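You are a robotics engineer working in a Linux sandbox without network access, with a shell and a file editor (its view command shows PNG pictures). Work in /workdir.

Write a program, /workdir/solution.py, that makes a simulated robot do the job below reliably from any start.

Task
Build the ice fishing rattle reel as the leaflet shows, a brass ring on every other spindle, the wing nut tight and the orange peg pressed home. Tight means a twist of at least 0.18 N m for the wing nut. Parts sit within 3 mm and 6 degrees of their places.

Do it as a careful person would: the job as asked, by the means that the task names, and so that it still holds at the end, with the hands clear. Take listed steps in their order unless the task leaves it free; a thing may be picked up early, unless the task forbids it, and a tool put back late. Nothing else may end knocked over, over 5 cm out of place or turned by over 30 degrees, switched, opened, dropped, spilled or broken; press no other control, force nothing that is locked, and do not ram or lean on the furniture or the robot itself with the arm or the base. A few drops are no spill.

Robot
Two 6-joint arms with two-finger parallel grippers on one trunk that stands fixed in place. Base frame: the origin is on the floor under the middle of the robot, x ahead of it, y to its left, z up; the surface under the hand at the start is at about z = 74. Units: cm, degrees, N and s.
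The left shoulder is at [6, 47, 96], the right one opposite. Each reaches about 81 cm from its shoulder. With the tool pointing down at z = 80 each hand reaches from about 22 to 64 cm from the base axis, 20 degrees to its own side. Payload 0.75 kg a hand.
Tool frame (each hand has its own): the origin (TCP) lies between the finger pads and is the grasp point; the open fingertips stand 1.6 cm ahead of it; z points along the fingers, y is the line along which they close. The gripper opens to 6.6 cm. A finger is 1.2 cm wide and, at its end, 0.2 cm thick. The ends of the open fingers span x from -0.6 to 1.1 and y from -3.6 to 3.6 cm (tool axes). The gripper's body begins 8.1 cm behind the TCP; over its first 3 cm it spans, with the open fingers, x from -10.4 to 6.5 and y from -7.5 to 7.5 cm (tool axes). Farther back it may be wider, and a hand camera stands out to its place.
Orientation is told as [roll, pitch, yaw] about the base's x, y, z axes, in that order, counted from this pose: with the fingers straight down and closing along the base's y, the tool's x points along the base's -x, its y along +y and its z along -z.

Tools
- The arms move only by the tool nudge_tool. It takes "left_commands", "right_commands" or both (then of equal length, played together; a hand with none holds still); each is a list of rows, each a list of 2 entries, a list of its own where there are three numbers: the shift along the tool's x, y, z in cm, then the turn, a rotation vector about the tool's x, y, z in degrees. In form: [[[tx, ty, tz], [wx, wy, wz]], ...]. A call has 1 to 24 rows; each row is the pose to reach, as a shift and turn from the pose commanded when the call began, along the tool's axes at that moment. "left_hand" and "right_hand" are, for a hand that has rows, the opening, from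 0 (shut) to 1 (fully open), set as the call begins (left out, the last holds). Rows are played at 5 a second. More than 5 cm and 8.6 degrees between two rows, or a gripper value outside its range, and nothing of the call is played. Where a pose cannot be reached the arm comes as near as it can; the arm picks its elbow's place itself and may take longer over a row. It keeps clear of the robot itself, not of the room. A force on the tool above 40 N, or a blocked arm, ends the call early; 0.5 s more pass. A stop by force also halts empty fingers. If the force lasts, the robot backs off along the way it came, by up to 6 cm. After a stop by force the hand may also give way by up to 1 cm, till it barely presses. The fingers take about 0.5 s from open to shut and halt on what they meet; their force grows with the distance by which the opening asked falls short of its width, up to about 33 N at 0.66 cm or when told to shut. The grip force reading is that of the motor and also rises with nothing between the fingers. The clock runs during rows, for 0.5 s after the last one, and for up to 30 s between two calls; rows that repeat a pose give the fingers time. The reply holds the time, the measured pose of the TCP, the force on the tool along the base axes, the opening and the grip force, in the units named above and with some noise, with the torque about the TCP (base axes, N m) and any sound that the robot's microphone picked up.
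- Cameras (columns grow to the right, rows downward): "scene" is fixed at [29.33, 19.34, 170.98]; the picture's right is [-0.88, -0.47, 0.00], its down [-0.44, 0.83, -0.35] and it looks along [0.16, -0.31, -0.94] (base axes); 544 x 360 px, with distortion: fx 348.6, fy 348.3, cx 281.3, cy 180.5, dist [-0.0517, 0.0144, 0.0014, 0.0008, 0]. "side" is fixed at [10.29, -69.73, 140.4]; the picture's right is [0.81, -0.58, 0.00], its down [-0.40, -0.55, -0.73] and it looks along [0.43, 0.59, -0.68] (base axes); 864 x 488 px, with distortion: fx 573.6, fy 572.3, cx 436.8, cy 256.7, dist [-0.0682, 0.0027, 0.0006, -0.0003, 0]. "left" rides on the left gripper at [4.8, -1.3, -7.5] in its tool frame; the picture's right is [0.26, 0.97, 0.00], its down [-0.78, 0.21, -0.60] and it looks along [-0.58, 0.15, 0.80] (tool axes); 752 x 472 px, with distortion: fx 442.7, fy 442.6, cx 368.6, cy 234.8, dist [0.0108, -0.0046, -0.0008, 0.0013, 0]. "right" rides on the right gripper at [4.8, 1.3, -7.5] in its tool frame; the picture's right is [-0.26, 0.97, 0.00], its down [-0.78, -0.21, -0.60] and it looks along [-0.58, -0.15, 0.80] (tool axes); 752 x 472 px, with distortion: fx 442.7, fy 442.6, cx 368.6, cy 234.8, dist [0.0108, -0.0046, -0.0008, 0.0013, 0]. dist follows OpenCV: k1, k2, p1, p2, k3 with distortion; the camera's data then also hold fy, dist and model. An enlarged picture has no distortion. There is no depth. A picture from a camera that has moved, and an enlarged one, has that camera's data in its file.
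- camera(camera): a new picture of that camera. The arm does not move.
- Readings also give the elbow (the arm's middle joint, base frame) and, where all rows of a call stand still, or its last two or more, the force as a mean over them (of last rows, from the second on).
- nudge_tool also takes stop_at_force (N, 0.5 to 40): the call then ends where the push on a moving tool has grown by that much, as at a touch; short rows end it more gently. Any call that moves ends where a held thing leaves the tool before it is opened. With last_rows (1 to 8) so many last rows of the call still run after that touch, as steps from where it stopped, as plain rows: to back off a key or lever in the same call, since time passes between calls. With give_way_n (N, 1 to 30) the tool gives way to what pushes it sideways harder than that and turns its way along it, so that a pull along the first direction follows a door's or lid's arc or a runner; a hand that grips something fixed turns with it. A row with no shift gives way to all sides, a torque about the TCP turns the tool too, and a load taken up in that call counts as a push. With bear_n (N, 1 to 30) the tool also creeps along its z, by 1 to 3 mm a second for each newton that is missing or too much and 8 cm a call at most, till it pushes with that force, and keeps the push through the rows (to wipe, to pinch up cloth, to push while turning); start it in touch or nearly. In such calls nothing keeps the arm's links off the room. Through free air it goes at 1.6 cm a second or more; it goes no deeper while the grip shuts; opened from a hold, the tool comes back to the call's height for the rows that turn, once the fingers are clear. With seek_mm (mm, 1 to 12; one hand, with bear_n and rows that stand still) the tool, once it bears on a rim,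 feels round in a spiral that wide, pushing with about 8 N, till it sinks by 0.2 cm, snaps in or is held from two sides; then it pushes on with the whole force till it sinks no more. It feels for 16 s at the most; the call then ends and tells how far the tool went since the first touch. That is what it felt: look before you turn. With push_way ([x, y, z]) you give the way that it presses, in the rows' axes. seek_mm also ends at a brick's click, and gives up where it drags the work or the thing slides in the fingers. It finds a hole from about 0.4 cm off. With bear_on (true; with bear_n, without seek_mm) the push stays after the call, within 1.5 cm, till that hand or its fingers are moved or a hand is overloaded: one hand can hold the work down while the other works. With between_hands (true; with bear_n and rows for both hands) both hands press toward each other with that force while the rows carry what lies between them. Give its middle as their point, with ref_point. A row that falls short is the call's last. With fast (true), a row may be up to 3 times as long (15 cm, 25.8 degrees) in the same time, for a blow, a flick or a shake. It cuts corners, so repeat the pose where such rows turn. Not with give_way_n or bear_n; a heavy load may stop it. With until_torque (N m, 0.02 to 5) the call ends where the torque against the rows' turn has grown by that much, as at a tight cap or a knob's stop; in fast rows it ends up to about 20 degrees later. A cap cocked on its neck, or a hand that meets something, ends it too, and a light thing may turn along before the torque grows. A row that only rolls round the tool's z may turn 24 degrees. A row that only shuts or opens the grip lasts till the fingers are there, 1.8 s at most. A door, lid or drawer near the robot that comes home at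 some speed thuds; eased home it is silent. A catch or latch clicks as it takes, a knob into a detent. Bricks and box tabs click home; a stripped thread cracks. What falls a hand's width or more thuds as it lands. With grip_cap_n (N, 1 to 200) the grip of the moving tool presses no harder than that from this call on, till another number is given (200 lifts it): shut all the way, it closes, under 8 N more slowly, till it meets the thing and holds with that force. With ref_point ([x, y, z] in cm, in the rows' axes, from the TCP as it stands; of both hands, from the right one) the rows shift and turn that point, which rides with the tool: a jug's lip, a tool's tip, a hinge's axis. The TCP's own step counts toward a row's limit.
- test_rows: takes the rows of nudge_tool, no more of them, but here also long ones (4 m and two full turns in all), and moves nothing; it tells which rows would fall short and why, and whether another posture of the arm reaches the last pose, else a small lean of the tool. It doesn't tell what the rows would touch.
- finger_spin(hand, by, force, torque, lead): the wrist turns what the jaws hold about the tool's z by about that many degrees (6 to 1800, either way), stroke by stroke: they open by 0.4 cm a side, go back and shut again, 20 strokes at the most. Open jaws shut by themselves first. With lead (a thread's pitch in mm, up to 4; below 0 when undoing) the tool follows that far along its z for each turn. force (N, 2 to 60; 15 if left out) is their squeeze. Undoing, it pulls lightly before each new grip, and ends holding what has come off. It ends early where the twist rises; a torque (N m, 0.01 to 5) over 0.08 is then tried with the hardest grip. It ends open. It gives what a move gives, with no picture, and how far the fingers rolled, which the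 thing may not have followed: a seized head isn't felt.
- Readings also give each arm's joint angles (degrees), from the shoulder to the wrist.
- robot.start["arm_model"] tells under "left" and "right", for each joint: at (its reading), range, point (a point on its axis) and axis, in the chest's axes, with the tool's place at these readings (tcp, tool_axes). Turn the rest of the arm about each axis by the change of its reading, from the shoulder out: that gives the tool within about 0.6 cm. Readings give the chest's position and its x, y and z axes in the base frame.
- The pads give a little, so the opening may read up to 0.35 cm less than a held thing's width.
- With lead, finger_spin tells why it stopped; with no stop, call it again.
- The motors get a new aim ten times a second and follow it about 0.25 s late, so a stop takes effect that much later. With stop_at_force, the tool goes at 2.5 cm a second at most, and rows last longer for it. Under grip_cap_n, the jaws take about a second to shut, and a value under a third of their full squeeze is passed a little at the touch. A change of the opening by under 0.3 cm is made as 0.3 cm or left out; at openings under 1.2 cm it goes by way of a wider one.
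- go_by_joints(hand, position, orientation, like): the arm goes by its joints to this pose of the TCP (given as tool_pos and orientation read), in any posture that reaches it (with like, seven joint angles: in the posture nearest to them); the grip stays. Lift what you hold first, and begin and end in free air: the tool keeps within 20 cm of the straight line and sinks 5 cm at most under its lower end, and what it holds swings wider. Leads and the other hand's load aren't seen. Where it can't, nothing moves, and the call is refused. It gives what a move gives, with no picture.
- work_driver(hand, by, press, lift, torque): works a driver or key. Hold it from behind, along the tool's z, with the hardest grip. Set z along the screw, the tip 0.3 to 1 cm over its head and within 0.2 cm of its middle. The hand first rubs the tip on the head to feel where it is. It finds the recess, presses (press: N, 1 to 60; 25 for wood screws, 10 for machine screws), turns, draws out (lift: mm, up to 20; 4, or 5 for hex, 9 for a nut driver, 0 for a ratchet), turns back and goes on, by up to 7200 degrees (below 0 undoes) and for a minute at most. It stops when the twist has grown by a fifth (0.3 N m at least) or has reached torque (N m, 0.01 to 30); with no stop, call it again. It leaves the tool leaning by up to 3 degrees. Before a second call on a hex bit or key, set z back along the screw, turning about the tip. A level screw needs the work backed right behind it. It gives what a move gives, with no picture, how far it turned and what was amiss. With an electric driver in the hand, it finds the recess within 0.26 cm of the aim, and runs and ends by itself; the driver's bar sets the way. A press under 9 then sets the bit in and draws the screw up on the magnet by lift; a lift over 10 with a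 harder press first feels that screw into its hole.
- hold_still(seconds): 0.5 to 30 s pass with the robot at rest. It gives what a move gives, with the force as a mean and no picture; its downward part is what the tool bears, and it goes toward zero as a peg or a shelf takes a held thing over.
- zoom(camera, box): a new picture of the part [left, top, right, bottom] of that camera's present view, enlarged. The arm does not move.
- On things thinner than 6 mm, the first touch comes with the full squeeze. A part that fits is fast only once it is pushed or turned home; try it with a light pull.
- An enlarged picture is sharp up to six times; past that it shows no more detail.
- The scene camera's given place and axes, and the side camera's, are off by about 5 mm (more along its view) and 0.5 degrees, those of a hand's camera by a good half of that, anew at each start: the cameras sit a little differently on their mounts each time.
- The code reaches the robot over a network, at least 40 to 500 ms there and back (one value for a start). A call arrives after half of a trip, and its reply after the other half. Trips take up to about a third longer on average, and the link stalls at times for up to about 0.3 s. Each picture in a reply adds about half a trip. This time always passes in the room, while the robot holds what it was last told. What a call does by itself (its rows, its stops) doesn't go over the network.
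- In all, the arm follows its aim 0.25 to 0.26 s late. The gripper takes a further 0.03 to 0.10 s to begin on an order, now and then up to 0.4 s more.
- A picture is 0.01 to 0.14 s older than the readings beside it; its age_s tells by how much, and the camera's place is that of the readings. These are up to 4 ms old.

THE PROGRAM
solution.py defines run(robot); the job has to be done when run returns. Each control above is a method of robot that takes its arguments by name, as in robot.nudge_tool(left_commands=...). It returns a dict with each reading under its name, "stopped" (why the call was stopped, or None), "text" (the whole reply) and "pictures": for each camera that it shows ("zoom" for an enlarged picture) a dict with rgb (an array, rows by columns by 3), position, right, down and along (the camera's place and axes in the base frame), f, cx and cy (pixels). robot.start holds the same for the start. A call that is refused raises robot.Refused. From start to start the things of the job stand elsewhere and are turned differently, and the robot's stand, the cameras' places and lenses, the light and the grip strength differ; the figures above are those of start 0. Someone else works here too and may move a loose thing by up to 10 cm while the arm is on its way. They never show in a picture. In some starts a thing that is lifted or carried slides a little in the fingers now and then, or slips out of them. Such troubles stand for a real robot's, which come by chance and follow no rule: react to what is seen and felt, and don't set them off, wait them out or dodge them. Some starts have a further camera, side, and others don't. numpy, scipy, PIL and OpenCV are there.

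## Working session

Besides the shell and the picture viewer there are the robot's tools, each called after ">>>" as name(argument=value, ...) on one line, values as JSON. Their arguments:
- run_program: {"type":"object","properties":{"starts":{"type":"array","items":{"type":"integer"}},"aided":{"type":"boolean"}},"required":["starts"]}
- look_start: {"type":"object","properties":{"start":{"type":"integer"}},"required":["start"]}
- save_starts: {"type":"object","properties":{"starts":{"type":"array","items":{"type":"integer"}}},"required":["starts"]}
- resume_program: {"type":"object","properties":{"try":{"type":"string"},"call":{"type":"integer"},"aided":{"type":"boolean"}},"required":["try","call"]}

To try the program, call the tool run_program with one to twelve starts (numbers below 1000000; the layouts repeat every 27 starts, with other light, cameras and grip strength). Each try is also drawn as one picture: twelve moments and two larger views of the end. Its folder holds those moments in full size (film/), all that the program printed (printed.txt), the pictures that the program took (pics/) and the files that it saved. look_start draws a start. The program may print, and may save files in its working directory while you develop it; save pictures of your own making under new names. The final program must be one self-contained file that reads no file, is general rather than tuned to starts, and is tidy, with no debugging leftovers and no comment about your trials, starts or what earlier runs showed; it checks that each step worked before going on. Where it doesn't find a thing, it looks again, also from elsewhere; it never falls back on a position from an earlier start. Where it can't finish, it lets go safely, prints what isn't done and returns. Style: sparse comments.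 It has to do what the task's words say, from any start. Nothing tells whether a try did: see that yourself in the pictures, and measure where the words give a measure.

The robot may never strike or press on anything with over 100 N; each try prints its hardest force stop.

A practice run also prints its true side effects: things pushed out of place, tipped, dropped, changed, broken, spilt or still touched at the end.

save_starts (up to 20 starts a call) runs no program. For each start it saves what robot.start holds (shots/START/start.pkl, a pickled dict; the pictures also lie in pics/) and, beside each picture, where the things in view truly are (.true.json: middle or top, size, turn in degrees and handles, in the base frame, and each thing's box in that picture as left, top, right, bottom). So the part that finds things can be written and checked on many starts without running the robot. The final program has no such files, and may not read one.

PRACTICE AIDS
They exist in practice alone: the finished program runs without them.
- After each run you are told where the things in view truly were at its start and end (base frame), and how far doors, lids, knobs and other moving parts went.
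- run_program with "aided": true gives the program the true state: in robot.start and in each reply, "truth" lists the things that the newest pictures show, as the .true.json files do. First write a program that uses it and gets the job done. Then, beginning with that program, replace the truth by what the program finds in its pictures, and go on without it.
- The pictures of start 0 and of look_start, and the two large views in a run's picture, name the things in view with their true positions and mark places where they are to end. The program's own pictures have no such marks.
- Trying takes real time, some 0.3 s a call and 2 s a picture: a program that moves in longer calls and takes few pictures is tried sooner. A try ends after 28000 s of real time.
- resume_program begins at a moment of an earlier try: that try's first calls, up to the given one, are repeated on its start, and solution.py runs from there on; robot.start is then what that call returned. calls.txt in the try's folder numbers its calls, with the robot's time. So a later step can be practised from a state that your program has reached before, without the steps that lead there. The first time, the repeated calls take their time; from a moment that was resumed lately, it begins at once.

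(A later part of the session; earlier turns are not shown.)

```bash
cd /workdir; sed -n 1,280p src/80_job.py
```

```text
# ---------------------------------------------------------------- the job

THREAD_START, NUT_SEAT, PITCH = 12.85, 12.1, .125
TIGHT, FIRM = .18, .35  # N m: the twist that is asked for, and the reading that is aimed at

# The leaflet's steps; the seats are on the reel arm or on its first disc, the cage.
Step = collections.namedtuple('Step', 'name on_cage seats entry drops')
STEPS = [Step('spacer', False, [at_height(2)], 11, [0, 1, 2, 3]),
         Step('disc', False, [at_height(3.2)], 9.8, [.1, .6, 1.2]),
         Step('sleeve', False, [at_height(5.6)], 7.4, [.1, 1, 2]),
         Step('spindle', True, [pose(hole + .1 * UP) for hole in HOLES], .9, [0]),
         Step('ring', True, [pose(hole + UP) for hole in HOLES[::2]], 4.6, [.3, 1, 2, 3]),
         Step('disc', True, [at_height(5.6)], 4.2, [0]),
         Step('washer', False, [at_height(11.2)], 1.8, [.7]),
         Step('collar', False, [at_height(11.6)], 1.4, [.7]),
         Step('wing nut', False, [at_height(THREAD_START)], .15, [0]),
         Step('peg', False, [pose((TAIL, 0, .6))], 1.4, [0])]


class Slot:
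    def __init__(self, step, T):
        self.step, self.name, self.T, self.part = step, step.name, T, None


class Keeper(Hunter):
    """Keeps track of what is on the reel, and of the room around it."""

    def __init__(self, robot):
        super().__init__(robot)
        self.slots = [Slot(step, T) for step in STEPS for T in step.seats]
        self.suspect = None
        self.surveyed = self.calibrated = self.settled = self.audited = False

    def fitted(self, *names):
        return [slot.part for slot in self.slots if slot.part and (slot.name in names or not names)]

    def spare(self):
        """The parts that are in sight and not fitted."""
        return [t for t in self.things if t not in self.fitted() + self.holders and not t.lost()]

    def open_slots(self):
        """Those of the first step that is not done."""
        empty = [slot for slot in self.slots if not slot.part]
        return [slot for slot in empty if slot.step is empty[0].step]

    def seat(self, slot):
        return Seat(self.cage if slot.step.on_cage else self.base, slot.T)

    def seated(self, part, slot):
        T = inv(self.seat(slot).at()) @ part.at()
        return np.linalg.norm(T[:2, 3]) < .35 and T[2, 3] < (1.25 if part.name == 'peg' else .22) and lean(T) < 5 * DEG

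    def fill(self, slot, part):
        slot.part = part
        self.cage = self.cage or (part if part.name == 'disc' else None)

    def vacate(self, part):
        for slot in self.slots:
            slot.part = None if slot.part is part else slot.part

    def seats_for(self, part):
        """The free seats on which a lost part may be."""
        seats = [self.seat(slot) for slot in self.open_slots() if slot.name == part.name]
        if part.name == 'ring' and self.cage:
            seats = [Seat(self.cage, pose(hole + UP)) for hole in HOLES]
        if part.name == 'wing nut' and seats:
            seats += [Seat(self.base, at_height(NUT_SEAT + z)) for z in (.4, 0)]
        seats += [part.home] * bool(part.home)
        if part.name == 'spindle':
            leans = [pose(R=expm(a * DEG * heading(k * 2 * np.pi / n)))
                     for a, n in ((9, 6), (17, 12)) for k in range(n)]
            seats += [Seat(seat.parent, seat.T @ at_height(.5) @ T @ at_height(-.4)) for seat in seats for T in leans]
        taken = [t.place() for t in self.parts[part.name]]
        return [seat for seat in seats if np.linalg.norm(seat.place() - taken, axis=1).min() > 1]

    def survey(self):
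        """Empties the hand and finds out where everything is."""
        self.let_go()
        self.use(None)
        before = {t: t.at() for t in self.things}
        overview = self.overview()
        doubtful = self.take_stock(*overview)
        suspect = self.suspect
        if suspect and suspect not in doubtful and np.linalg.norm(suspect.place() - before[suspect][:3, 3]) < 1:
            doubtful.append(suspect)
        refuted = self.spot(*overview, self.things)
        for thing in doubtful:
            if not thing.lost() and not self.verify(thing) and not self.may_be_hidden(thing):
                thing.lose()
                self.vacate(thing)
                refuted.append(thing)
        for _ in range(2):
            refuted = refuted and self.spot(*overview, refuted)
        self.comb(self.holders)
        if self.base.lost():
            raise Trouble('the reel arm is not to be seen')
        if np.abs(offset(before[self.base], self.base.at()) * [1, 1, 0, 0, 0, 10]).max() > 1.5:
            self.settled = False
        if self.cage:
            self.cage.loosen(spread(0, 0, .1, 6))
        for part in self.loose():
            if part.lost() and part.last is not None and part not in self.holders:
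                self.hunt(part, self.seats_for(part))
        self.comb(self.things)
        for part, slot in itertools.product(self.spare(), self.open_slots()):
            if part.name == slot.name and self.base in part.hosts() and self.seated(part, slot):
                self.fill(slot, part)
        self.surveyed, self.audited, self.suspect = True, False, None

    def may_be_hidden(self, thing):
        """A fallen disc may lie on a holder."""
        return thing in self.holders and any(t.lost() or t in self.spare() and t.raised() for t in self.parts['disc'])

    def calibrate(self):
        """Each arm looks at the reel arm from two sides, which tells how its joints err."""
        for arm in sorted(self.arms, key=lambda arm: arm is self.nearest_arm(self.base.place())):
            for turn, tilt in ((.8, 0), (-.8, 25)):
                if not self.inspect(arm, apply(self.base.at(), [4, 0, 4]), 28, [self.base], turn, tilt * DEG)[0]:
                    raise Trouble('the reel arm is not where it was', self.base)
        self.calibrated = True

    def audit(self):
        """Makes sure, while the cage is open, that every spindle and ring is still in its place."""
        slots = [slot for slot in self.slots if slot.part and slot.name in ('spindle', 'ring')]
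        doubts = dict.fromkeys(slots if len(self.fitted('disc')) == 1 else [], 0)
        arm = self.nearest_arm(self.base.place())
        for turn, tilt in ((0, 15), (1.1, 20), (-1.1, 20), (0, -10)):
            if not doubts:
                break
            for slot in doubts:
                slot.part.loosen(spread(.02, .08, 1.5, 0))
            things = [self.cage] + [slot.part for slot in doubts]
            found = self.inspect(arm, self.cage.place() + 3 * UP, 24, things, turn, tilt * DEG)
            for slot, seen in zip(list(doubts), found[1:]):
                doubts[slot] += seen or self.shown(arm.first, arm.camera, slot.part) > 1.5
                if seen and self.seated(slot.part, slot):
                    del doubts[slot]
            TRACE('note', '  audit', [(s.name, n) for s, n in doubts.items()], level=1)
        for slot, count in doubts.items():
            if count > 1:
                part, slot.part = slot.part, None
                if self.seated(part, slot):
                    part.lose()
                raise Trouble(f'a {part.name} has left its place')
        self.audited = True

    def strays(self):
        """Loose parts that have come to rest on the reel."""
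        return [t for t in self.spare() if t.parent is None and t.raised()
                and gap_to(t, self.whole(self.base), self.base.at()) < .8]

    def clear(self):
        """Takes a fallen part off the reel, and before it any spindle that keeps the fingers from it."""
        stray = max(self.strays(), key=lambda t: t.place()[2] + 9 * (t.name == 'disc'))
        near = sorted(self.fitted('spindle'), key=lambda t: gap_to(t, stray.shape, stray.at()))
        self.audited = False
        for part in [stray] + near[:3 * (len(self.fitted('disc')) == 1)]:
            try:
                if self.shift(part, self.base.at()):
                    return
            finally:
                if self.base not in part.hosts():
                    self.vacate(part)
        raise Trouble(f'the fallen {stray.name} cannot be reached', stray)

    def outlook(self, part, site):
        """Gives the cost of using a part from where a double of it lies, once the reel stands at the site."""
        scene = dict(but=[part, self.base, *self.fitted()], more=[(FINISHED, site)])
        if part.name == 'peg':
            return prospects(self, part, Target(site @ STEPS[-1].seats[0], entry=STEPS[-1].entry), **scene)
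        return functools.partial(easiest_pick, self, **scene)

    def choose_site(self):
        """Where to build the reel: what cannot be moved stays within reach, and an arm can bring the peg."""
        spare, peg = [t for t in self.spare() if self.base not in t.hosts()], self.parts['peg'][0]
        stuck = functools.cache(lambda t: t.parent is not None or easiest_pick(self, t, spare) == np.inf)
        movable = [t for t in spare if not stuck(t)]
        but = [self.base, *self.fitted(), *spare]
        ease = functools.cache(lambda t, *arms: easiest_pick(self, t, but, arms=arms or None))
        best, tried = (np.inf, self.base.at()), []
        for cost, site in sites(self):
            if cost + 1 > best[0] or len(tried) > 80:
                break
            if any(np.linalg.norm(offset(site, other) * [1, 1, 0, 0, 0, 9]) < 2 for other in tried):
                continue
            tried.append(site)
            more = [(FINISHED, site)]
            if peg in spare:
                puts = easiest_puts(self, peg, Target(site @ STEPS[-1].seats[0], entry=STEPS[-1].entry), but, more)
                cost += min(put + min(ease(peg, arm) / 2, DETOUR) for arm, put in puts.items())
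            for t in spare:
                if cost < best[0] and stuck(t) and ease(t) < np.inf and gaps(t.place(), FINISHED, site) < 16:
                    cost += .8 * over(easiest_pick(self, t, but, more), ease(t))
            target = Target(site, period=2 * np.pi)
            if cost < best[0] and (self.stands_at(site) or plan(self, self.base, target, movable).arm):
                best = cost, site
        TRACE('note', 'SITE', best[1][:2, 3], round(yaw_of(best[1]) / DEG), 'from', self.base.place()[:2], round(yaw_of(self.base.at()) / DEG), 'cost %.1f' % best[0], 'tried', len(tried))
        return best[1], movable

    def stands_at(self, site):
        return np.abs(offset(site, self.base.at())).max() < .05

    def settle_reel(self):
        site, movable = self.choose_site()
        stays = self.stands_at(site)
        for part in movable:
            gap = gap_to(part, FINISHED, site)
            if gap < 12:
                outlook, bearable = self.outlook(part, site), 3 + DETOUR * (part.name == 'peg')
                if gap < 1.2 and not stays or outlook(part) > easiest_pick(self, part) + bearable:
                    self.shift(part, site, lambda double: min(outlook(double), 30))
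        if not stays:
            way = plan(self, self.base, Target(site, period=2 * np.pi))
            others = [apply(t.at(), t.shape.skin) for t in self.things if self.base not in t.hosts()]
            if not way.arm or gaps(np.vstack(others), BOARD, site).min() < .6:
                raise Trouble('the reel arm cannot be moved')
            self.carry_reel(site, way)
            self.jostle()
            if not self.verify(self.base):
                raise Trouble('the reel arm is not where it was put', self.base)
        self.settled, self.audited = True, False


class Builder(Keeper):
    def __init__(self, robot):
        super().__init__(robot)
        self.tight = self.home = False

    def next_task(self):
        for due, task in ((not self.surveyed, self.survey), (not self.calibrated, self.calibrate),
                          (self.strays(), self.clear), (self.wedged(), self.straighten),
                          (not self.settled and not self.tight, self.settle_reel), (not self.audited, self.audit),
                          (self.fitted('wing nut') and not self.tight, self.screw_down),
                          (self.open_slots(), self.mount), (not self.home, self.push_home)):
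            if due:
                return task

    def undone(self):
        left = collections.Counter(slot.name for slot in self.slots if not slot.part)
        return ([f'{name} ({count} to fit)' for name, count in left.items()]
                + ['tightening the wing nut'] * (not self.tight) + ['pressing the peg home'] * (not self.home))

    def build(self):
        for arm in self.arms:
            self.find_fingers(arm, arm.first)
            self.park(arm)
        self.work()

    def work(self):
        best, patience = -1, 0
        while task := self.next_task():
            if len(self.fitted()) + self.tight > best:
                best, patience = len(self.fitted()) + self.tight, 30
            if patience <= 0:
                raise Trouble('too many attempts have failed')
            patience -= 1
            try:
                TRACE('check', self, task)
                task()
            except Trouble as trouble:
                print(f'{trouble}; looking again')
                self.surveyed, self.suspect = False, trouble.suspect or self.suspect
                for arm in self.arms:
                    self.belief.loosen(arm.slots, arm.DOUBT * .1)
        self.use(None)

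    def marks(self, slot):
        """The things by which a seat is found."""
        discs, spindles, place = self.fitted('disc'), self.fitted('spindle'), self.seat(slot).place()
        return {'ring': discs + [t for t in spindles if np.linalg.norm((t.place() - place)[:2]) < 1],
                'disc': discs + [self.base] + spindles, 'peg': [self.base]}.get(slot.name, discs[-1:] + [self.base])

    def choose(self):
        """The plan, the part, its slot and the target to go on with."""
        slots = self.open_slots()
        step, parts = slots[0].step, [t for t in self.spare() if t.name == slots[0].name]
        if not parts:
            raise Trouble(f'no {step.name} is to be seen')
        arm = self.nearest_arm(parts[0].place())
        axle = self.base.place()
```

```bash
cd /workdir; sed -n 281,560p src/80_job.py; cat src/90_run.py
```

```text
        parts.sort(key=lambda t: np.linalg.norm(t.place() - (arm.shoulder if t.parent is self.rack else axle)))
        slots.sort(key=lambda slot: -np.linalg.norm(self.seat(slot).place() - arm.shoulder))
        ways = [(part, part.lie @ flip, slot) for part in parts[:3] for slot in slots[:2]
                for flip in part.shape.flips[:1 + part.lying()]]
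        best = None
        for part, part.lie, slot in ways:
            target = Target(self.seat(slot).at(), STANDING, part.period if step.on_cage else 0, step.entry, step.drops)
            way = plan(self, part, target)
            if not best or way.cost < best[0].cost:
                best = way, part, slot, target, part.lie
                TRACE('keep')
            if way.cost < 3:
                break
        TRACE('kept')
        way, part, slot, target, part.lie = best
        return way, part, slot, target

    def mount(self):
        """Puts the next part on."""
        way, part, slot, target = self.choose()
        if way.cost > DETOUR and self.shift(part, self.base.at(), prospects(self, part, target), way.cost - 2):
            return
        if not way.arm:
            self.settled = False
            raise Trouble(f'there is no way to put the {part.name} on', part)
        arm, step, marks = way.arm, slot.step, self.marks(slot)
        seat = Seat(self.seat(slot).parent, slot.T @ pose(R=rz(way.turn)))
        TRACE('note', 'MOUNT', LOG['plan'], level=1)
        self.use(arm)
        shoulder = arm.shoulder * [1, -1, 1]
        if part.name == 'disc' and np.linalg.norm(part.place() - shoulder) > np.linalg.norm(seat.place() - shoulder):
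            self.post(seat.place() + step.entry * UP)
        self.pick(part, way)
        if part.name == 'wing nut':
            self.start_nut(arm, seat, marks)
        else:
            self.enter(arm, seat, step.entry, min(step.entry - way.drop + .05, .85), marks)
        if part.name == 'peg':
            self.press(arm, 14)
        elif step.entry - way.drop > 1:
            self.slide_down(arm, seat, step, way.drop)
        self.leave(arm, slot, seat)

    def wedged(self):
        """Spindles that stand askew in a hole of the cage, each with that hole's slot."""
        return [(part, slot) for part in self.spare() for slot in self.open_slots()
                if part.name == slot.name == 'spindle' and part.parent is self.cage
                and np.linalg.norm(part.place() - self.seat(slot).place()) < .8]

    def straighten(self):
        """Stands a wedged spindle up and lowers it; pulled at, it would take the disc along."""
        part, slot = self.wedged()[0]
        seat = Seat(self.cage, slot.T @ pose(R=rz(yaw_of(part.local()))))
        way, height = plan(self, part, Target(seat.at(), period=2 * np.pi)), offset(seat.at(), part.at())[2]
        if not way.arm:
            raise Trouble('the wedged spindle cannot be reached', part)
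        self.pick(part, way, lift=0)
        self.lower(way.arm, seat, height, .3, free=False)
        self.lower(way.arm, seat, -.05, .3, free=False)
        self.leave(way.arm, slot, seat)

    def leave(self, arm, slot, seat):
        """Lets the held part go on its seat, and sees that it is down."""
        part = arm.load
        self.release(arm, seat.parent, seat.T, spread(.04, .3, 1.5, 3 if part.period else 0))
        self.jostle()
        self.dismiss()
        height = self.confirm(arm, part, slot)
        self.fill(slot, part)
        self.home = part.name == 'peg' and arm.snapped and height < .25
        self.audited = all(slot.name != 'disc' for slot in self.open_slots())

    def slide_down(self, arm, seat, step, height):
        """Lowers a part that has entered; the second disc is rocked if it does not take the spindles at once."""
        if step.entry - height > 2.5:
            self.lower(arm, seat, height + 1.4, .8, free=False)
        for turn in (0, 4, -4, 0):
            short = self.lower(arm, Seat(seat, pose(R=rz(turn * DEG))), height, .4, free=False)[2]
            if short < .4 or not (step.name == 'disc' and step.on_cage):
                return
        raise Trouble('the disc does not go onto the spindles')

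    def confirm(self, arm, part, slot):
        """Sees that the part is down on its seat, and gives how high over it."""
        seat, seen = self.seat(slot), False
        for turn, tilt in ((0, 20), (.9, 30), (-.9, 30)):
            if self.inspect(arm, seat.place() + UP, 20, [part, *self.marks(slot)], turn, tilt * DEG)[0]:
                height = offset(seat.at(), part.at())[2]
                TRACE('note', '  seated', part.name, offset(seat.at(), part.at())[:3], round(lean(inv(seat.at()) @ part.at()) / DEG, 1), level=1)
                seen = height > -.25
                if seen and self.seated(part, slot):
                    return height
                part.loosen(spread(.03, .2, 1.5, 0))
        if not seen:
            part.lose()
            self.vacate(part)
        raise Trouble(f'the {part.name} is not down on its seat', part)

    def start_nut(self, arm, seat, marks):
        """Sets the nut on the axle's tip so lightly that the thread takes it."""
        correction = np.zeros(3)
        for _ in range(5):
            self.hover(arm, seat, .15, marks)
            bias = self.line_up(arm, seat, .7)
            self.lower(arm, seat, -.2, .3, bias + correction, free=False)
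            self.jostle()
            self.look_in_hand(arm, marks)
            miss = arm.load.place() - seat.place()
            TRACE('note', '  nut start', miss, level=1)
            if miss[2] < .15 and np.linalg.norm(miss[:2]) < (.17 if miss[2] < .04 else .1):
                seat.T = upright(0, 0, THREAD_START, yaw_of(inv(self.base.at()) @ arm.load.at()))
                return
            correction -= .6 * miss.clip(-.2, .2)
            self.lower(arm, seat, 1.6, .5, free=False)
        raise Trouble('the wing nut did not take the thread')

    def press(self, arm, most):
        """Pushes down, harder and harder, till something snaps home."""
        arm.snapped, q = False, arm.aimed()
        for force in np.arange(3, most + 1, 1.5):
            stopped = arm.play([q + arm.springs(-force * UP)] * 3)
            TRACE('note', '  press', force, arm.reply[arm.side + '_wrist_force'][2], arm.snapped, level=1)
            if stopped or arm.snapped:
                break
        if not stopped:
            arm.play([q + arm.springs(-force / 2 * UP)] * 2)

    def push_home(self):
        """Presses on the peg's head with the shut fingers."""
        slot = self.slots[-1]
        peg, head = slot.part, apply(slot.part.at(), PEG.high * UP)
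        arm = self.nearest_arm(head)
        around, radial = Obstacles(self, head, [peg]), bearing(head - arm.shoulder)
        attitudes = [(facing(radial + a, t), abs(np.sin(t))) for t in TILTS for a in np.arange(-6, 7) * SPIN]
        pushes = [pose(head + .5 * slant * UP - R @ FINGERTIP, R) for R, slant in attitudes]
        best = min(pushes, key=lambda T: strain(arm, T, aloft(T)) + around.cost(T, 0) + 9 * (1 + T[2, 2]))
        push = inv(peg.at()) @ best
        self.use(arm)
        self.travel(arm, backed(peg.at() @ push, 5), opening=FULL_OPENING / 2)
        if not self.see(arm, peg, self.base)[0]:
            raise Trouble('the peg is not where it was', peg)
        T = peg.at() @ push
        arm.glide(shifted(T, 1.2 * UP), .8, opening=0)
        arm.glide(shifted(T, -.2 * UP), .4, free=False)
        self.press(arm, 30)
        arm.glide(shifted(T, 3 * UP), .8, free=False)
        peg.loosen(spread(.02, .4, 1, 0))
        self.jostle()
        self.home = self.confirm(arm, peg, slot) < .25

    def watch_nut(self, arm, nut):
        """Gives the nut's height on the axle."""
        disc = self.fitted('disc')[-1]
        self.base.loosen(spread(.25, 0, 0, 2))
        self.cage.loosen(spread(0, 0, .1, 10))
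        nut.loosen(spread(.02, .12, 1, 10))
        if not (np.linalg.norm(arm.tip() - nut.place()) < 3 and all(self.see(arm, nut, disc))):
            if not any(all(self.inspect(arm, nut.place(), 18, [nut, disc], turn)) for turn in (0, .9)):
                nut.loosen(spread(0, .2, 0, 60))
                raise Trouble('the wing nut is not where it was', nut)
        TRACE('note', '  nut at', nut.local()[:3, 3], 'base', self.base.place()[:2], level=1)
        return nut.local()[2, 3]

    def grip_nut(self, arm, nut, bias, force, ahead=0.):
        """Takes the nut from above between its wings and leans on it, so that the reel cannot turn along."""
        goal = apply(self.base.at(), (nut.local()[2, 3] + .58) * UP)
        for _ in range(5):
            q = arm.joints(pose(goal + bias + 1.6 * UP, facing(yaw_of(nut.at()) - ahead, 0)))
            q[5] = wrap(q[5] + 75 * DEG, np.pi) - 75 * DEG
            above = shifted(arm.at(q), UP)
            if np.linalg.norm(arm.tip() - goal) > 2.5:
                self.travel(arm, shifted(above, 2 * UP), opening=5.6)
            high = arm.joints(above)
            arm.follow([np.r_[high[:5], arm.q[5]], high] + arm.line(above, arm.at(q), .4), opening=5.6)
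            miss = apply(arm.at(), 1.6 * UP) - goal
            bias -= .5 * miss
            TRACE('note', '    land', miss, level=1.2)
            if abs(miss[2]) < .17 and np.linalg.norm(miss[:2]) < .3:
                break
        q, push = arm.aimed(), arm.springs(-force * UP)
        arm.play([q] * 4 + [q + push / 2, q + push], 0)
        if not 1.25 < arm.width < 1.95:
            nut.loosen(spread(0, .2, 0, 60))
            raise Trouble('the fingers did not close on the wing nut', nut)
        return push

    def end_stroke(self, arm, nut, push, turn, doubt):
        """Takes the weight off the nut, which has gone on by about this turn."""
        height = max(NUT_SEAT, nut.local()[2, 3] - PITCH * turn / (2 * np.pi))
        nut.put(self.base, upright(0, 0, height, yaw_of(nut.local()) - turn), spread(.02, .1, 1, doubt))
        if arm.aim is not None:
            arm.play([arm.aimed() - push / 2, arm.aimed() - push])

    def run_down(self, arm, nut, bias):
        """Turns the nut in long strokes till, near its seat, it goes hard or sinks no more."""
        hard, height = False, np.inf
        for stroke in range(30):
            if stroke % 3 == 0 or hard:
                arm.grip(5.6, rows=2)
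                before, height = height, self.watch_nut(arm, nut)
                if height < NUT_SEAT + .25 and (hard or height > before - .08):
                    return
            push, start = self.grip_nut(arm, nut, bias, 8), arm.q[5]
            hard = bool(arm.roll(100 * DEG - start, 12 * DEG, until_torque=.14))
            TRACE('note', '  stroke', stroke, round((arm.q[5] - start) / DEG), arm.width, 'z %.2f' % arm.tip()[2], hard, level=1.2)
            self.end_stroke(arm, nut, push, arm.q[5] - start - 10 * DEG * hard, 20 if hard else 6)
        raise Trouble('the wing nut does not run down')

    def tighten(self, arm, nut, bias, force):
        """One short stroke in small steps; gives the twist that the wrist read at its end.

        The push grows with the twist, since fingers that do not yet bear on the wings slide down under it.
        The stroke ends before they sink onto the collar, as their push there would ease the nut.
        """
        push, start, twists = self.grip_nut(arm, nut, bias, force / 2, 22 * DEG), arm.q[5], [0., 0.]
        floor = apply(self.base.at(), (NUT_SEAT + .08) * UP)[2]
        for _ in range(10):
            more = arm.springs(-force * np.clip(max(twists) / .22, .5, 1) * UP) - push
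            push = push + more
            if arm.roll((5 if twists[-1] < .26 else 3) * DEG, 2.5 * DEG, more):
                break
            twists.append(arm.reply[arm.side + '_ft_torque'][2])
            TRACE('note', '    turn %.0f z %.2f w %.2f' % ((arm.q[5] - start) / DEG, arm.tip()[2] - floor, arm.width), twists[-1], level=1.2)
            if min(twists[-2:]) > FIRM or twists[-1] > FIRM + .15 or arm.tip()[2] < floor:
                break
        turn = arm.q[5] - start
        arm.roll(-2 * DEG, 2 * DEG)
        self.end_stroke(arm, nut, push, turn - 8 * DEG, 12)
        arm.grip(5.6, rows=2)
        return max(min(twists[-2:]), twists[-1] - .15)

    def screw_down(self):
        nut = self.fitted('wing nut')[0]
        arm, bias, force = self.nearest_arm(nut.place()), np.zeros(3), 11
        if np.linalg.norm((nut.place() - arm.shoulder)[:2]) > 57.5:
            raise Trouble('the reel stands too far away for turning the nut')
        self.use(arm)
        self.run_down(arm, nut, bias)
        for _ in range(12):
            before = yaw_of(self.cage.at())
            twist = self.tighten(arm, nut, bias, force)
            down = self.watch_nut(arm, nut) < NUT_SEAT + .2
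            dragged = wrap(before - yaw_of(self.cage.at())) > 7 * DEG
            TRACE('note', '  tight?', 'twist %.2f' % twist, 'cage', round(wrap(before - yaw_of(self.cage.at())) / DEG), 'nut', round(yaw_of(inv(self.cage.at()) @ nut.at()) / DEG), 'force', force, level=1)
            if down and twist > (TIGHT + .1 if dragged else FIRM):
                self.tight = True
                return self.find_tail()
            force = min(force + 3 * dragged, 17)
        raise Trouble('the wing nut did not come tight')

    def find_tail(self):
        """The reel may have turned along with the nut."""
        for thing in (self.base, self.cage, *self.fitted('wing nut')):
            thing.loosen(spread(0, 0, 0, 20))
        for turn in (.6, -.6):
            tail = apply(self.base.at(), [11, 0, 2])
            if not self.inspect(self.nearest_arm(tail), tail, 28, [self.base], turn, 0)[0]:
                raise Trouble('the reel has turned', self.base)
            TRACE('note', '  tail', round(yaw_of(self.base.at()) / DEG, 1), round(self.belief.P[self.base.slots[5], self.base.slots[5]] ** .5 / DEG, 2), level=1)


def run(robot):
    builder = Builder(robot)
    try:
        builder.build()
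        print('The rattle reel is built.')
    except Exception as trouble:
        TRACE('crash', trouble)
        print(f'Stopped: {trouble}. Not done: ' + ', '.join(builder.undone()) + '.')
            builder.let_go()
            builder.use(None)
```

View /workdir/runs/072_start377/film.png

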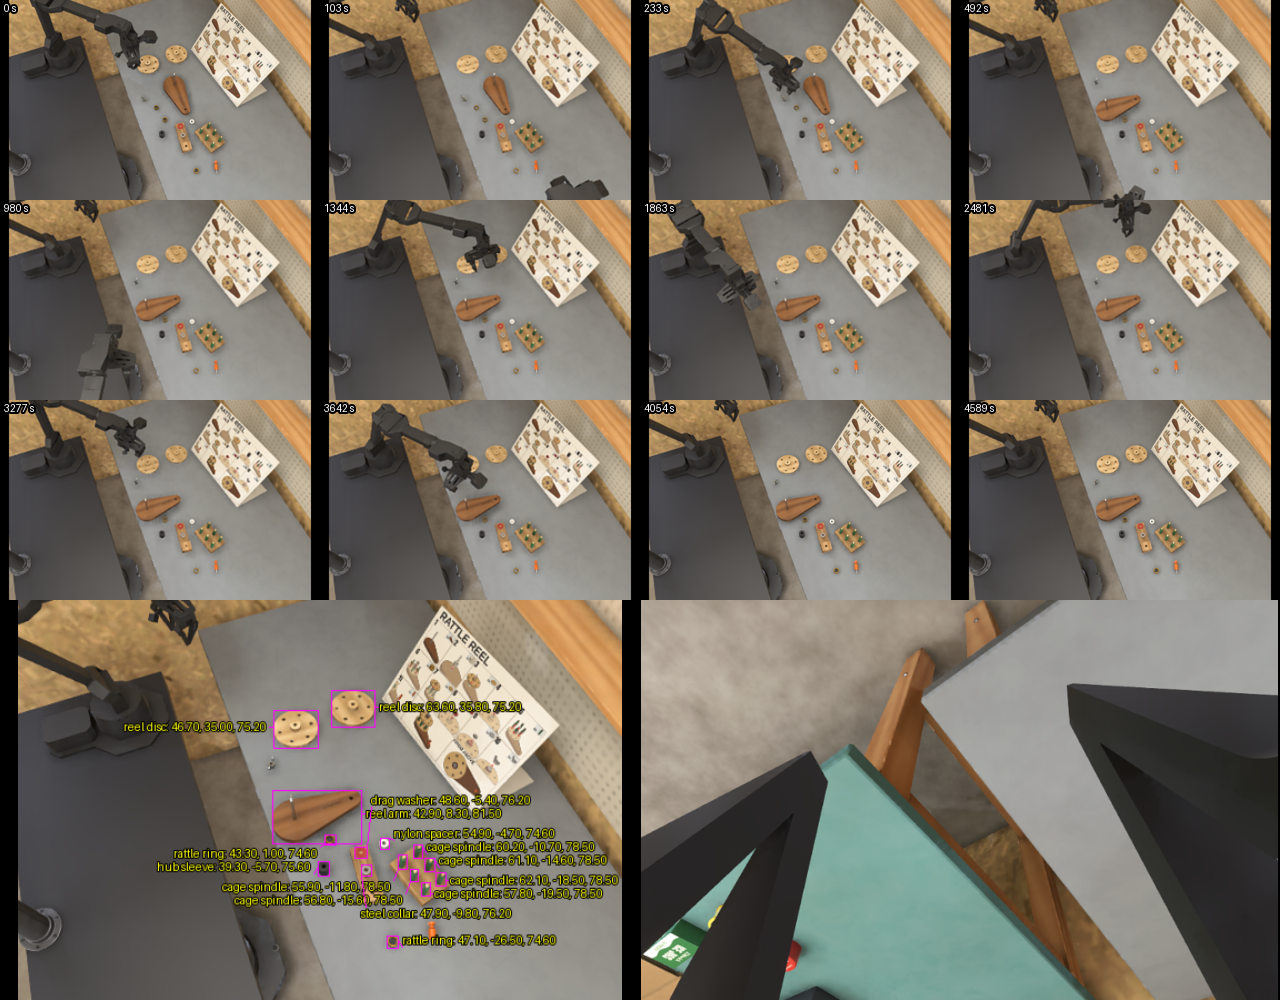

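View /workdir/runs/072_start379/film.png

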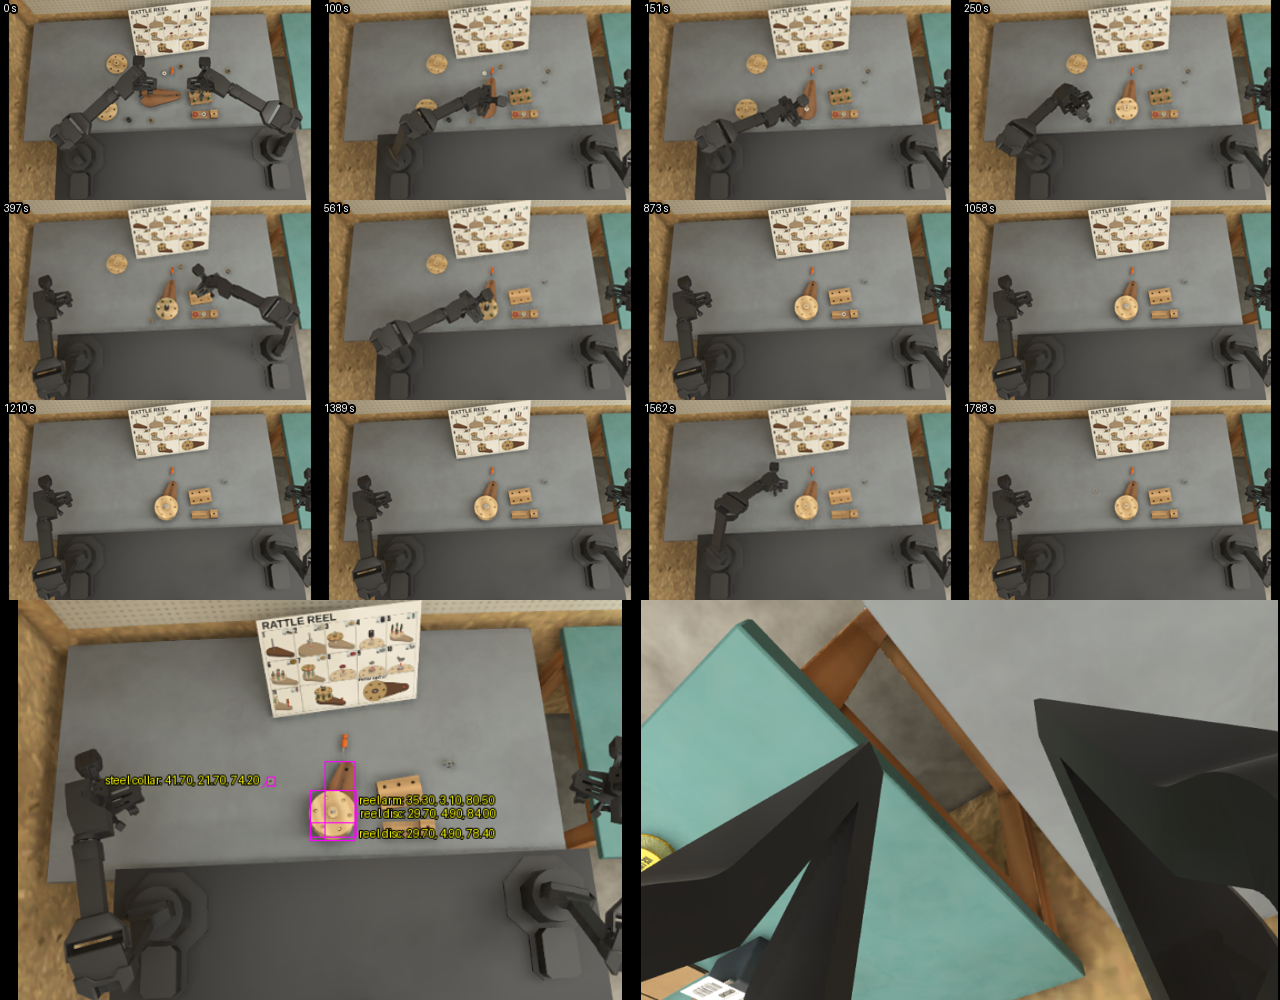

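```bash
cd /workdir; cat exp_full.py; cat mk.sh; cat lg.sh; cat dev.py | head -150
```

```text
final_run = run
def run(robot):
    import traceback
    log = open('log.txt', 'w'); out = sys.stdout; brief = []
    class Tee:
        def write(s, x): log.write(x); log.flush(); brief.append(x)
        def flush(s): pass
    sys.stdout = Tee(); robot = Counting(robot)
    try:
        RESUME(robot) if 'RESUME' in globals() else final_run(robot)
    except Exception:
        print('CRASH', traceback.format_exc()[-900:])
    finally:
        sys.stdout = out
    pickle.dump({k: LOG[k] for k in ('move', 'seen')}, open('LOG.pkl', 'wb'))
    text = ''.join(brief); lines = text.split('\n')
    keep = [l for l in lines if any(w in l for w in ('looking again', 'Stopped', 'built', 'thud', 'crack', 'TRUE'))]
    print('\n'.join(l[:LOG.get("wide",150)] for l in keep[-LOG.get('keep',8):]), text[text.index('CRASH'):] if 'CRASH' in text else '', f't {LOG.get("t", 0):.0f} calls {robot.n} pics {LOG["n"]}')
#!/bin/bash
cd /workdir; cat src/[0-9]*.py dev.py ${1:-exp.py} > solution.py; python -m py_compile solution.py && echo ok
#!/bin/bash
# lg.sh run start [from] [lines] [width]
grep -v "^  lower\|^  land\|^    land\|gripped\|stroke\|MISS spindle share 0.[0-3]\|== call.* audit" runs/$1_start$2/log.txt | sed -n "/${3:-.}/,\$p" | head -${4:-60} | cut -c1-${5:-150}
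# ---- dev hooks
import pickle, time, os, sys, json, glob
np.set_printoptions(precision=2, suppress=True, linewidth=200)
LOG = {'move': [], 'seen': [], 'n': 0, 'verbose': 1.2, 'save': 1}
def draw(pic, shape, T, im=None, cover=None, col=(0, 255, 255)):
    im = pic.rgb.copy() if im is None else im
    P, D = pic.outline(shape, T, cover or Group())
    for u, v in np.round(pic.pixel(apply(T, P))).astype(int): im[v:v + 2, u:u + 2] = col
    return im
def TRACE(kind, *a, **k):
    if kind == 'from': LOG['q0'] = a[0].q
    elif kind == 'move':
        arm, q0, path, aim, way, free, stopped = a
        LOG['move'].append(dict(side=arm.side, t=arm.reply['t'], q0=q0, goal=path[-1], n=len(path), aim=aim, way=way, free=free, q=arm.q, trim=arm.trim.copy()))
        if LOG['verbose'] > 1.5: print('   move', arm.side, arm.reply['t'], len(path), 'short', (path[-1] - arm.q) / DEG, 'miss', apply(arm.at(path[-1]), FINGERTIP) - apply(arm.at(), FINGERTIP))
    elif kind == 'sight':
        thing, pic, camera, cover, ok, found, shape = a
        cands = LOG.get('cands', [])
        share, odd, miss, parts = next((c[1:] for c in cands if found and c[0] is found[1]), (0, 0, np.zeros(6), (0, 0, 0)))
        T = found[1] if ok else inv(camera.at()) @ thing.at()
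        arm = camera.parent if isinstance(camera.parent, Arm) else getattr(camera.parent, 'parent', None) if isinstance(camera, Frame) else None
        hand = isinstance(arm, Arm)
        if hand and not hasattr(pic, 'n'):
            LOG['n'] += 1; pic.n = LOG['n']; pic.im = pic.rgb.copy()
        if not ok or share < .65 or odd > 12: LOG['odd'] = True
        if LOG['verbose'] and thing.name != 'fingers' and sys._getframe(2).f_code.co_name != ('rummage' if not ok else '') and (not ok or share < .62 or odd > 15 or LOG['verbose'] > 1.2): print(f'  [{getattr(pic, "n", "-")}] {"seen" if ok else "MISS"} {thing.name} share {share:.2f}' + (f' ({parts[0]:.2f} {parts[1]}/{parts[2]})' if parts and parts[0] > share else '') + f' odd {odd:.1f}', *([miss[:3], miss[3:] / DEG] if ok else []))
        if LOG['save'] and hand:
            draw(pic, shape, T, pic.im, cover, (0, 255, 255) if ok else (255, 0, 0))
            cv2.putText(pic.im, str(pic.n), (5, 22), 0, .7, (255, 255, 0), 2)
            cv2.imwrite(f'{LOG.get("dir", ".")}/see{pic.n:03d}.jpg', pic.im[..., ::-1], [cv2.IMWRITE_JPEG_QUALITY, 85])
        if ok and hand:
            LOG['seen'].append(dict(n=pic.n, side=arm.side, q=arm.q, name=thing.name, slot=thing.slots[0], T=T, info=found[2], held=thing.parent is arm, mount=arm.mount, miss=miss, share=share, odd=odd, parts=parts))
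    elif kind == 'share': LOG['share'] = a
    elif kind == 'cand':
        LOG['cands'] = LOG.get('cands', [])[-12:] + [(a[2], a[4], a[5], a[6], LOG.get('share'))]
        if LOG['verbose'] > 2: print('     cand', a[0].name, a[4:], a[2][:3, 3])
    elif kind == 'planned':
        t, p = a
        LOG['plan'] = f'{t.name} ({t.place()[0]:.0f},{t.place()[1]:.0f}) ' + (f'{p.arm.side[0]} tilt {np.arccos(-p.hold.T[2, 2]) / DEG * np.sign(-p.hold.T[2, 0] or 1):.0f} w {p.hold.width:.1f}+{p.hold.room} hc {p.hold.cost:.1f} drop {p.drop} cost {p.cost:.1f}' if p.arm else 'NONE')
        if LOG['verbose'] > 1.3: print('PLAN', LOG['plan'])
    elif kind == 'check':
        if LOG['save']:
            b = a[0]; n = b.robot.n
            open(f'ck_{n}.pkl', 'wb').write(freeze((n, LOG['n'], b)))
            print(f'== call {n} t {LOG.get("t", 0):.0f} pic {LOG["n"]}', a[1].__name__, *[s.name for s in b.open_slots()[:a[1].__name__ == 'mount']])
    elif kind == 'crash':
        import traceback
        if not isinstance(a[0], Trouble): print('CRASH', traceback.format_exc()[-900:])
    elif kind == 'views':
        b = a[0]; LOG['leads'] = []
        if LOG['save']:
            firsts = [m.first for m in b.arms]
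            for m in b.arms: m.first = None
            open(f'views{LOG["n"] + 1:03d}.pkl', 'wb').write(freeze(a))
            for m, f in zip(b.arms, firsts): m.first = f
    elif kind == 'leads':
        LOG['leads'] = [(l.share, l.T) for l in a[1]]
        if LOG['verbose'] > 1.2:
            for l in a[1]: print('      lead %.2f %.0f' % l[:2], apply(l.T, a[0].shape.skin.mean(0)), round(lean(l.T) / DEG))
    elif kind == 'deduced':
        views, part = a; found = sorted(LOG.pop('leads', []), key=lambda l: -l[0])
        mid = lambda T: apply(T, part.shape.skin.mean(0))
        found = found[:1] + [l for l in found if np.linalg.norm(mid(l[1]) - mid(found[0][1])) > 1.5][:1]
        LOG['n'] += 1
        print(f'  [{LOG["n"]}]', 'nothing' if part.lost() else 'FOUND' + ' lying' * bool(part.lying()) + ' lean %.0f' % (lean(part.at() @ inv(part.lie)) / DEG), part.name, *[f'{s:.2f} {mid(T)} {lean(T) / DEG:.0f}' for s, T in found])
        if LOG['save']:
            ims = []
            for pic, camera, cover, mask in views:
                im = pic.rgb.copy(); im[mask > 0] = im[mask > 0] * .75
                for (s, T), col in list(zip(found, [(255, 0, 0) if part.lost() else (0, 255, 0), (255, 0, 255)]))[::-1]: draw(pic, part.shape, inv(camera) @ T, im, cover, col)
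                ims.append(im)
            im = np.hstack(ims); cv2.putText(im, str(LOG['n']), (5, 22), 0, .7, (255, 255, 0), 2)
            cv2.imwrite(f'{LOG.get("dir", ".")}/hunt{LOG["n"]:03d}.jpg', im[..., ::-1], [cv2.IMWRITE_JPEG_QUALITY, 85])
    elif kind == 'keep': LOG['kept'] = LOG['plan']
    elif kind == 'kept': LOG['plan'] = LOG.pop('kept', None)
    elif kind == 'reply':
        r = a[0].reply; heard = [l.strip() for l in r['text'].split('\n') if 'heard' in l or 'short' in l]
        LOG['t'] = r['t']
        if heard or (r['stopped'] and 'torque grew' not in r['stopped']): print('   t', r['t'], *heard, (r['stopped'] or '')[:110])
    elif kind == 'stock':
        LOG['stock'] = LOG.get('stock', 0) + 1
        if LOG['save']:
            draw_all(*a[:3], f'over{LOG["stock"]}.jpg'); v = a[1]
            pickle.dump(dict(png=cv2.imencode('.png', v.rgb)[1], T=v.T, f=v.f, centre=v.centre), open(f'over{LOG["stock"]}.pkl', 'wb'))
        print('STOCK lost:', [t.name for t in a[0].things if t.lost()], 'located', [(t.name, t.place()) for t in a[3]])
    elif kind == 'note' and LOG['verbose'] >= k.get('level', 0):
        print(*a)
def truth(n):
    names = {}
    for f in glob.glob(f'/workdir/shots/{n}/pics/*.true.json'):
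        for t in json.load(open(f))['things']: names[(t['name'], tuple(t['centre']))] = t
    return list(names.values())
def draw_all(b, pic, cam, name):
    im = pic.rgb.copy(); back = inv(cam.at())
    for t in b.things:
        if not t.lost():
            P, D = pic.outline(t.shape, back @ t.at(), Group())
            for u, v in np.round(pic.pixel(apply(back @ t.at(), P))).astype(int): im[v, u] = (0, 255, 255)
            if t.parent is None: cv2.putText(im, t.name, tuple((pic.pixel(apply(back, t.place())) + 12).astype(int).tolist()), 0, .7, (255, 255, 0), 2)
    for u, v in np.round(pic.pixel(apply(back @ b.leaflet.at(), LEAFLET.points))).astype(int):
        if u >= 0 and v >= 0: im[v:v + 3, u:u + 3] = (255, 0, 255)
    if name: cv2.imwrite(name, im[..., ::-1])
    return im
class Counting:
    def __init__(s, robot, n=0): s.r, s.start, s.Refused, s.n = robot, robot.start, robot.Refused, n
    def __getattr__(s, name):
        f = getattr(s.r, name)
        def g(**k):
            s.n += 1
            return f(**k)
        return g
import io
def freeze(obj):
    class P(pickle.Pickler):
        def persistent_id(s, o):
            if isinstance(o, (Counting, Fake)): return ('robot', 0)
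            if isinstance(o, type) and globals().get(o.__name__) is o: return ('g', o.__name__)
            if isinstance(o, Kind) and o.name in KINDS: return ('kind', o.name)
            if isinstance(o, Picture): return ('pic', cv2.imencode('.png', o.rgb)[1].tobytes(), o.f, o.centre, o.dist, o.T)
            if isinstance(o, (Lathe, Block, Group)):
                for k, v in globals().items():
                    if v is o: return ('g', k)
    f = io.BytesIO(); P(f).dump(obj)
    return f.getvalue()
class Fake:
    def __init__(s, start=None): s.start = start
def thaw(data, robot=None):
    class U(pickle.Unpickler):
        def persistent_load(s, p):
            if p[0] == 'pic':
                T = p[5]
                return Picture(dict(rgb=cv2.imdecode(np.frombuffer(p[1], 'u1'), 1), f=p[2][0], fy=p[2][1], cx=p[3][0], cy=p[3][1], dist=p[4], position=T[:3, 3], right=T[:3, 0], down=T[:3, 1], along=T[:3, 2]))
            return (robot or Fake()) if p[0] == 'robot' else globals()[p[1]] if p[0] == 'g' else KINDS[p[1]]
    obj = U(io.BytesIO(data)).load()
    for b in obj:
        for a in getattr(b, 'arms', []) if isinstance(b, Bench) else []: a.pair = b.arms
    return obj
def checkpoint(obj, robot, name):
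    open(f'ck_{name}.pkl', 'wb').write(freeze((robot.n, LOG['n'], obj)))
    print('CK', name, robot.n)
def restore(path, robot):
    robot.n, LOG['n'], obj = thaw(open(path, 'rb').read(), robot)
    return obj
plain_read = Bench.read
def read_and_keep(self, picture, camera, things):
    firsts = [a.first for a in self.arms]; replies = [a.reply for a in self.arms]
    for a in self.arms: a.first = None; a.reply = {k: v for k, v in a.reply.items() if k != 'pictures'}
    data = freeze((self, picture, camera, things)) if LOG['save'] else None
    for a, f, r in zip(self.arms, firsts, replies): a.first, a.reply = f, r
    LOG['odd'] = False
```

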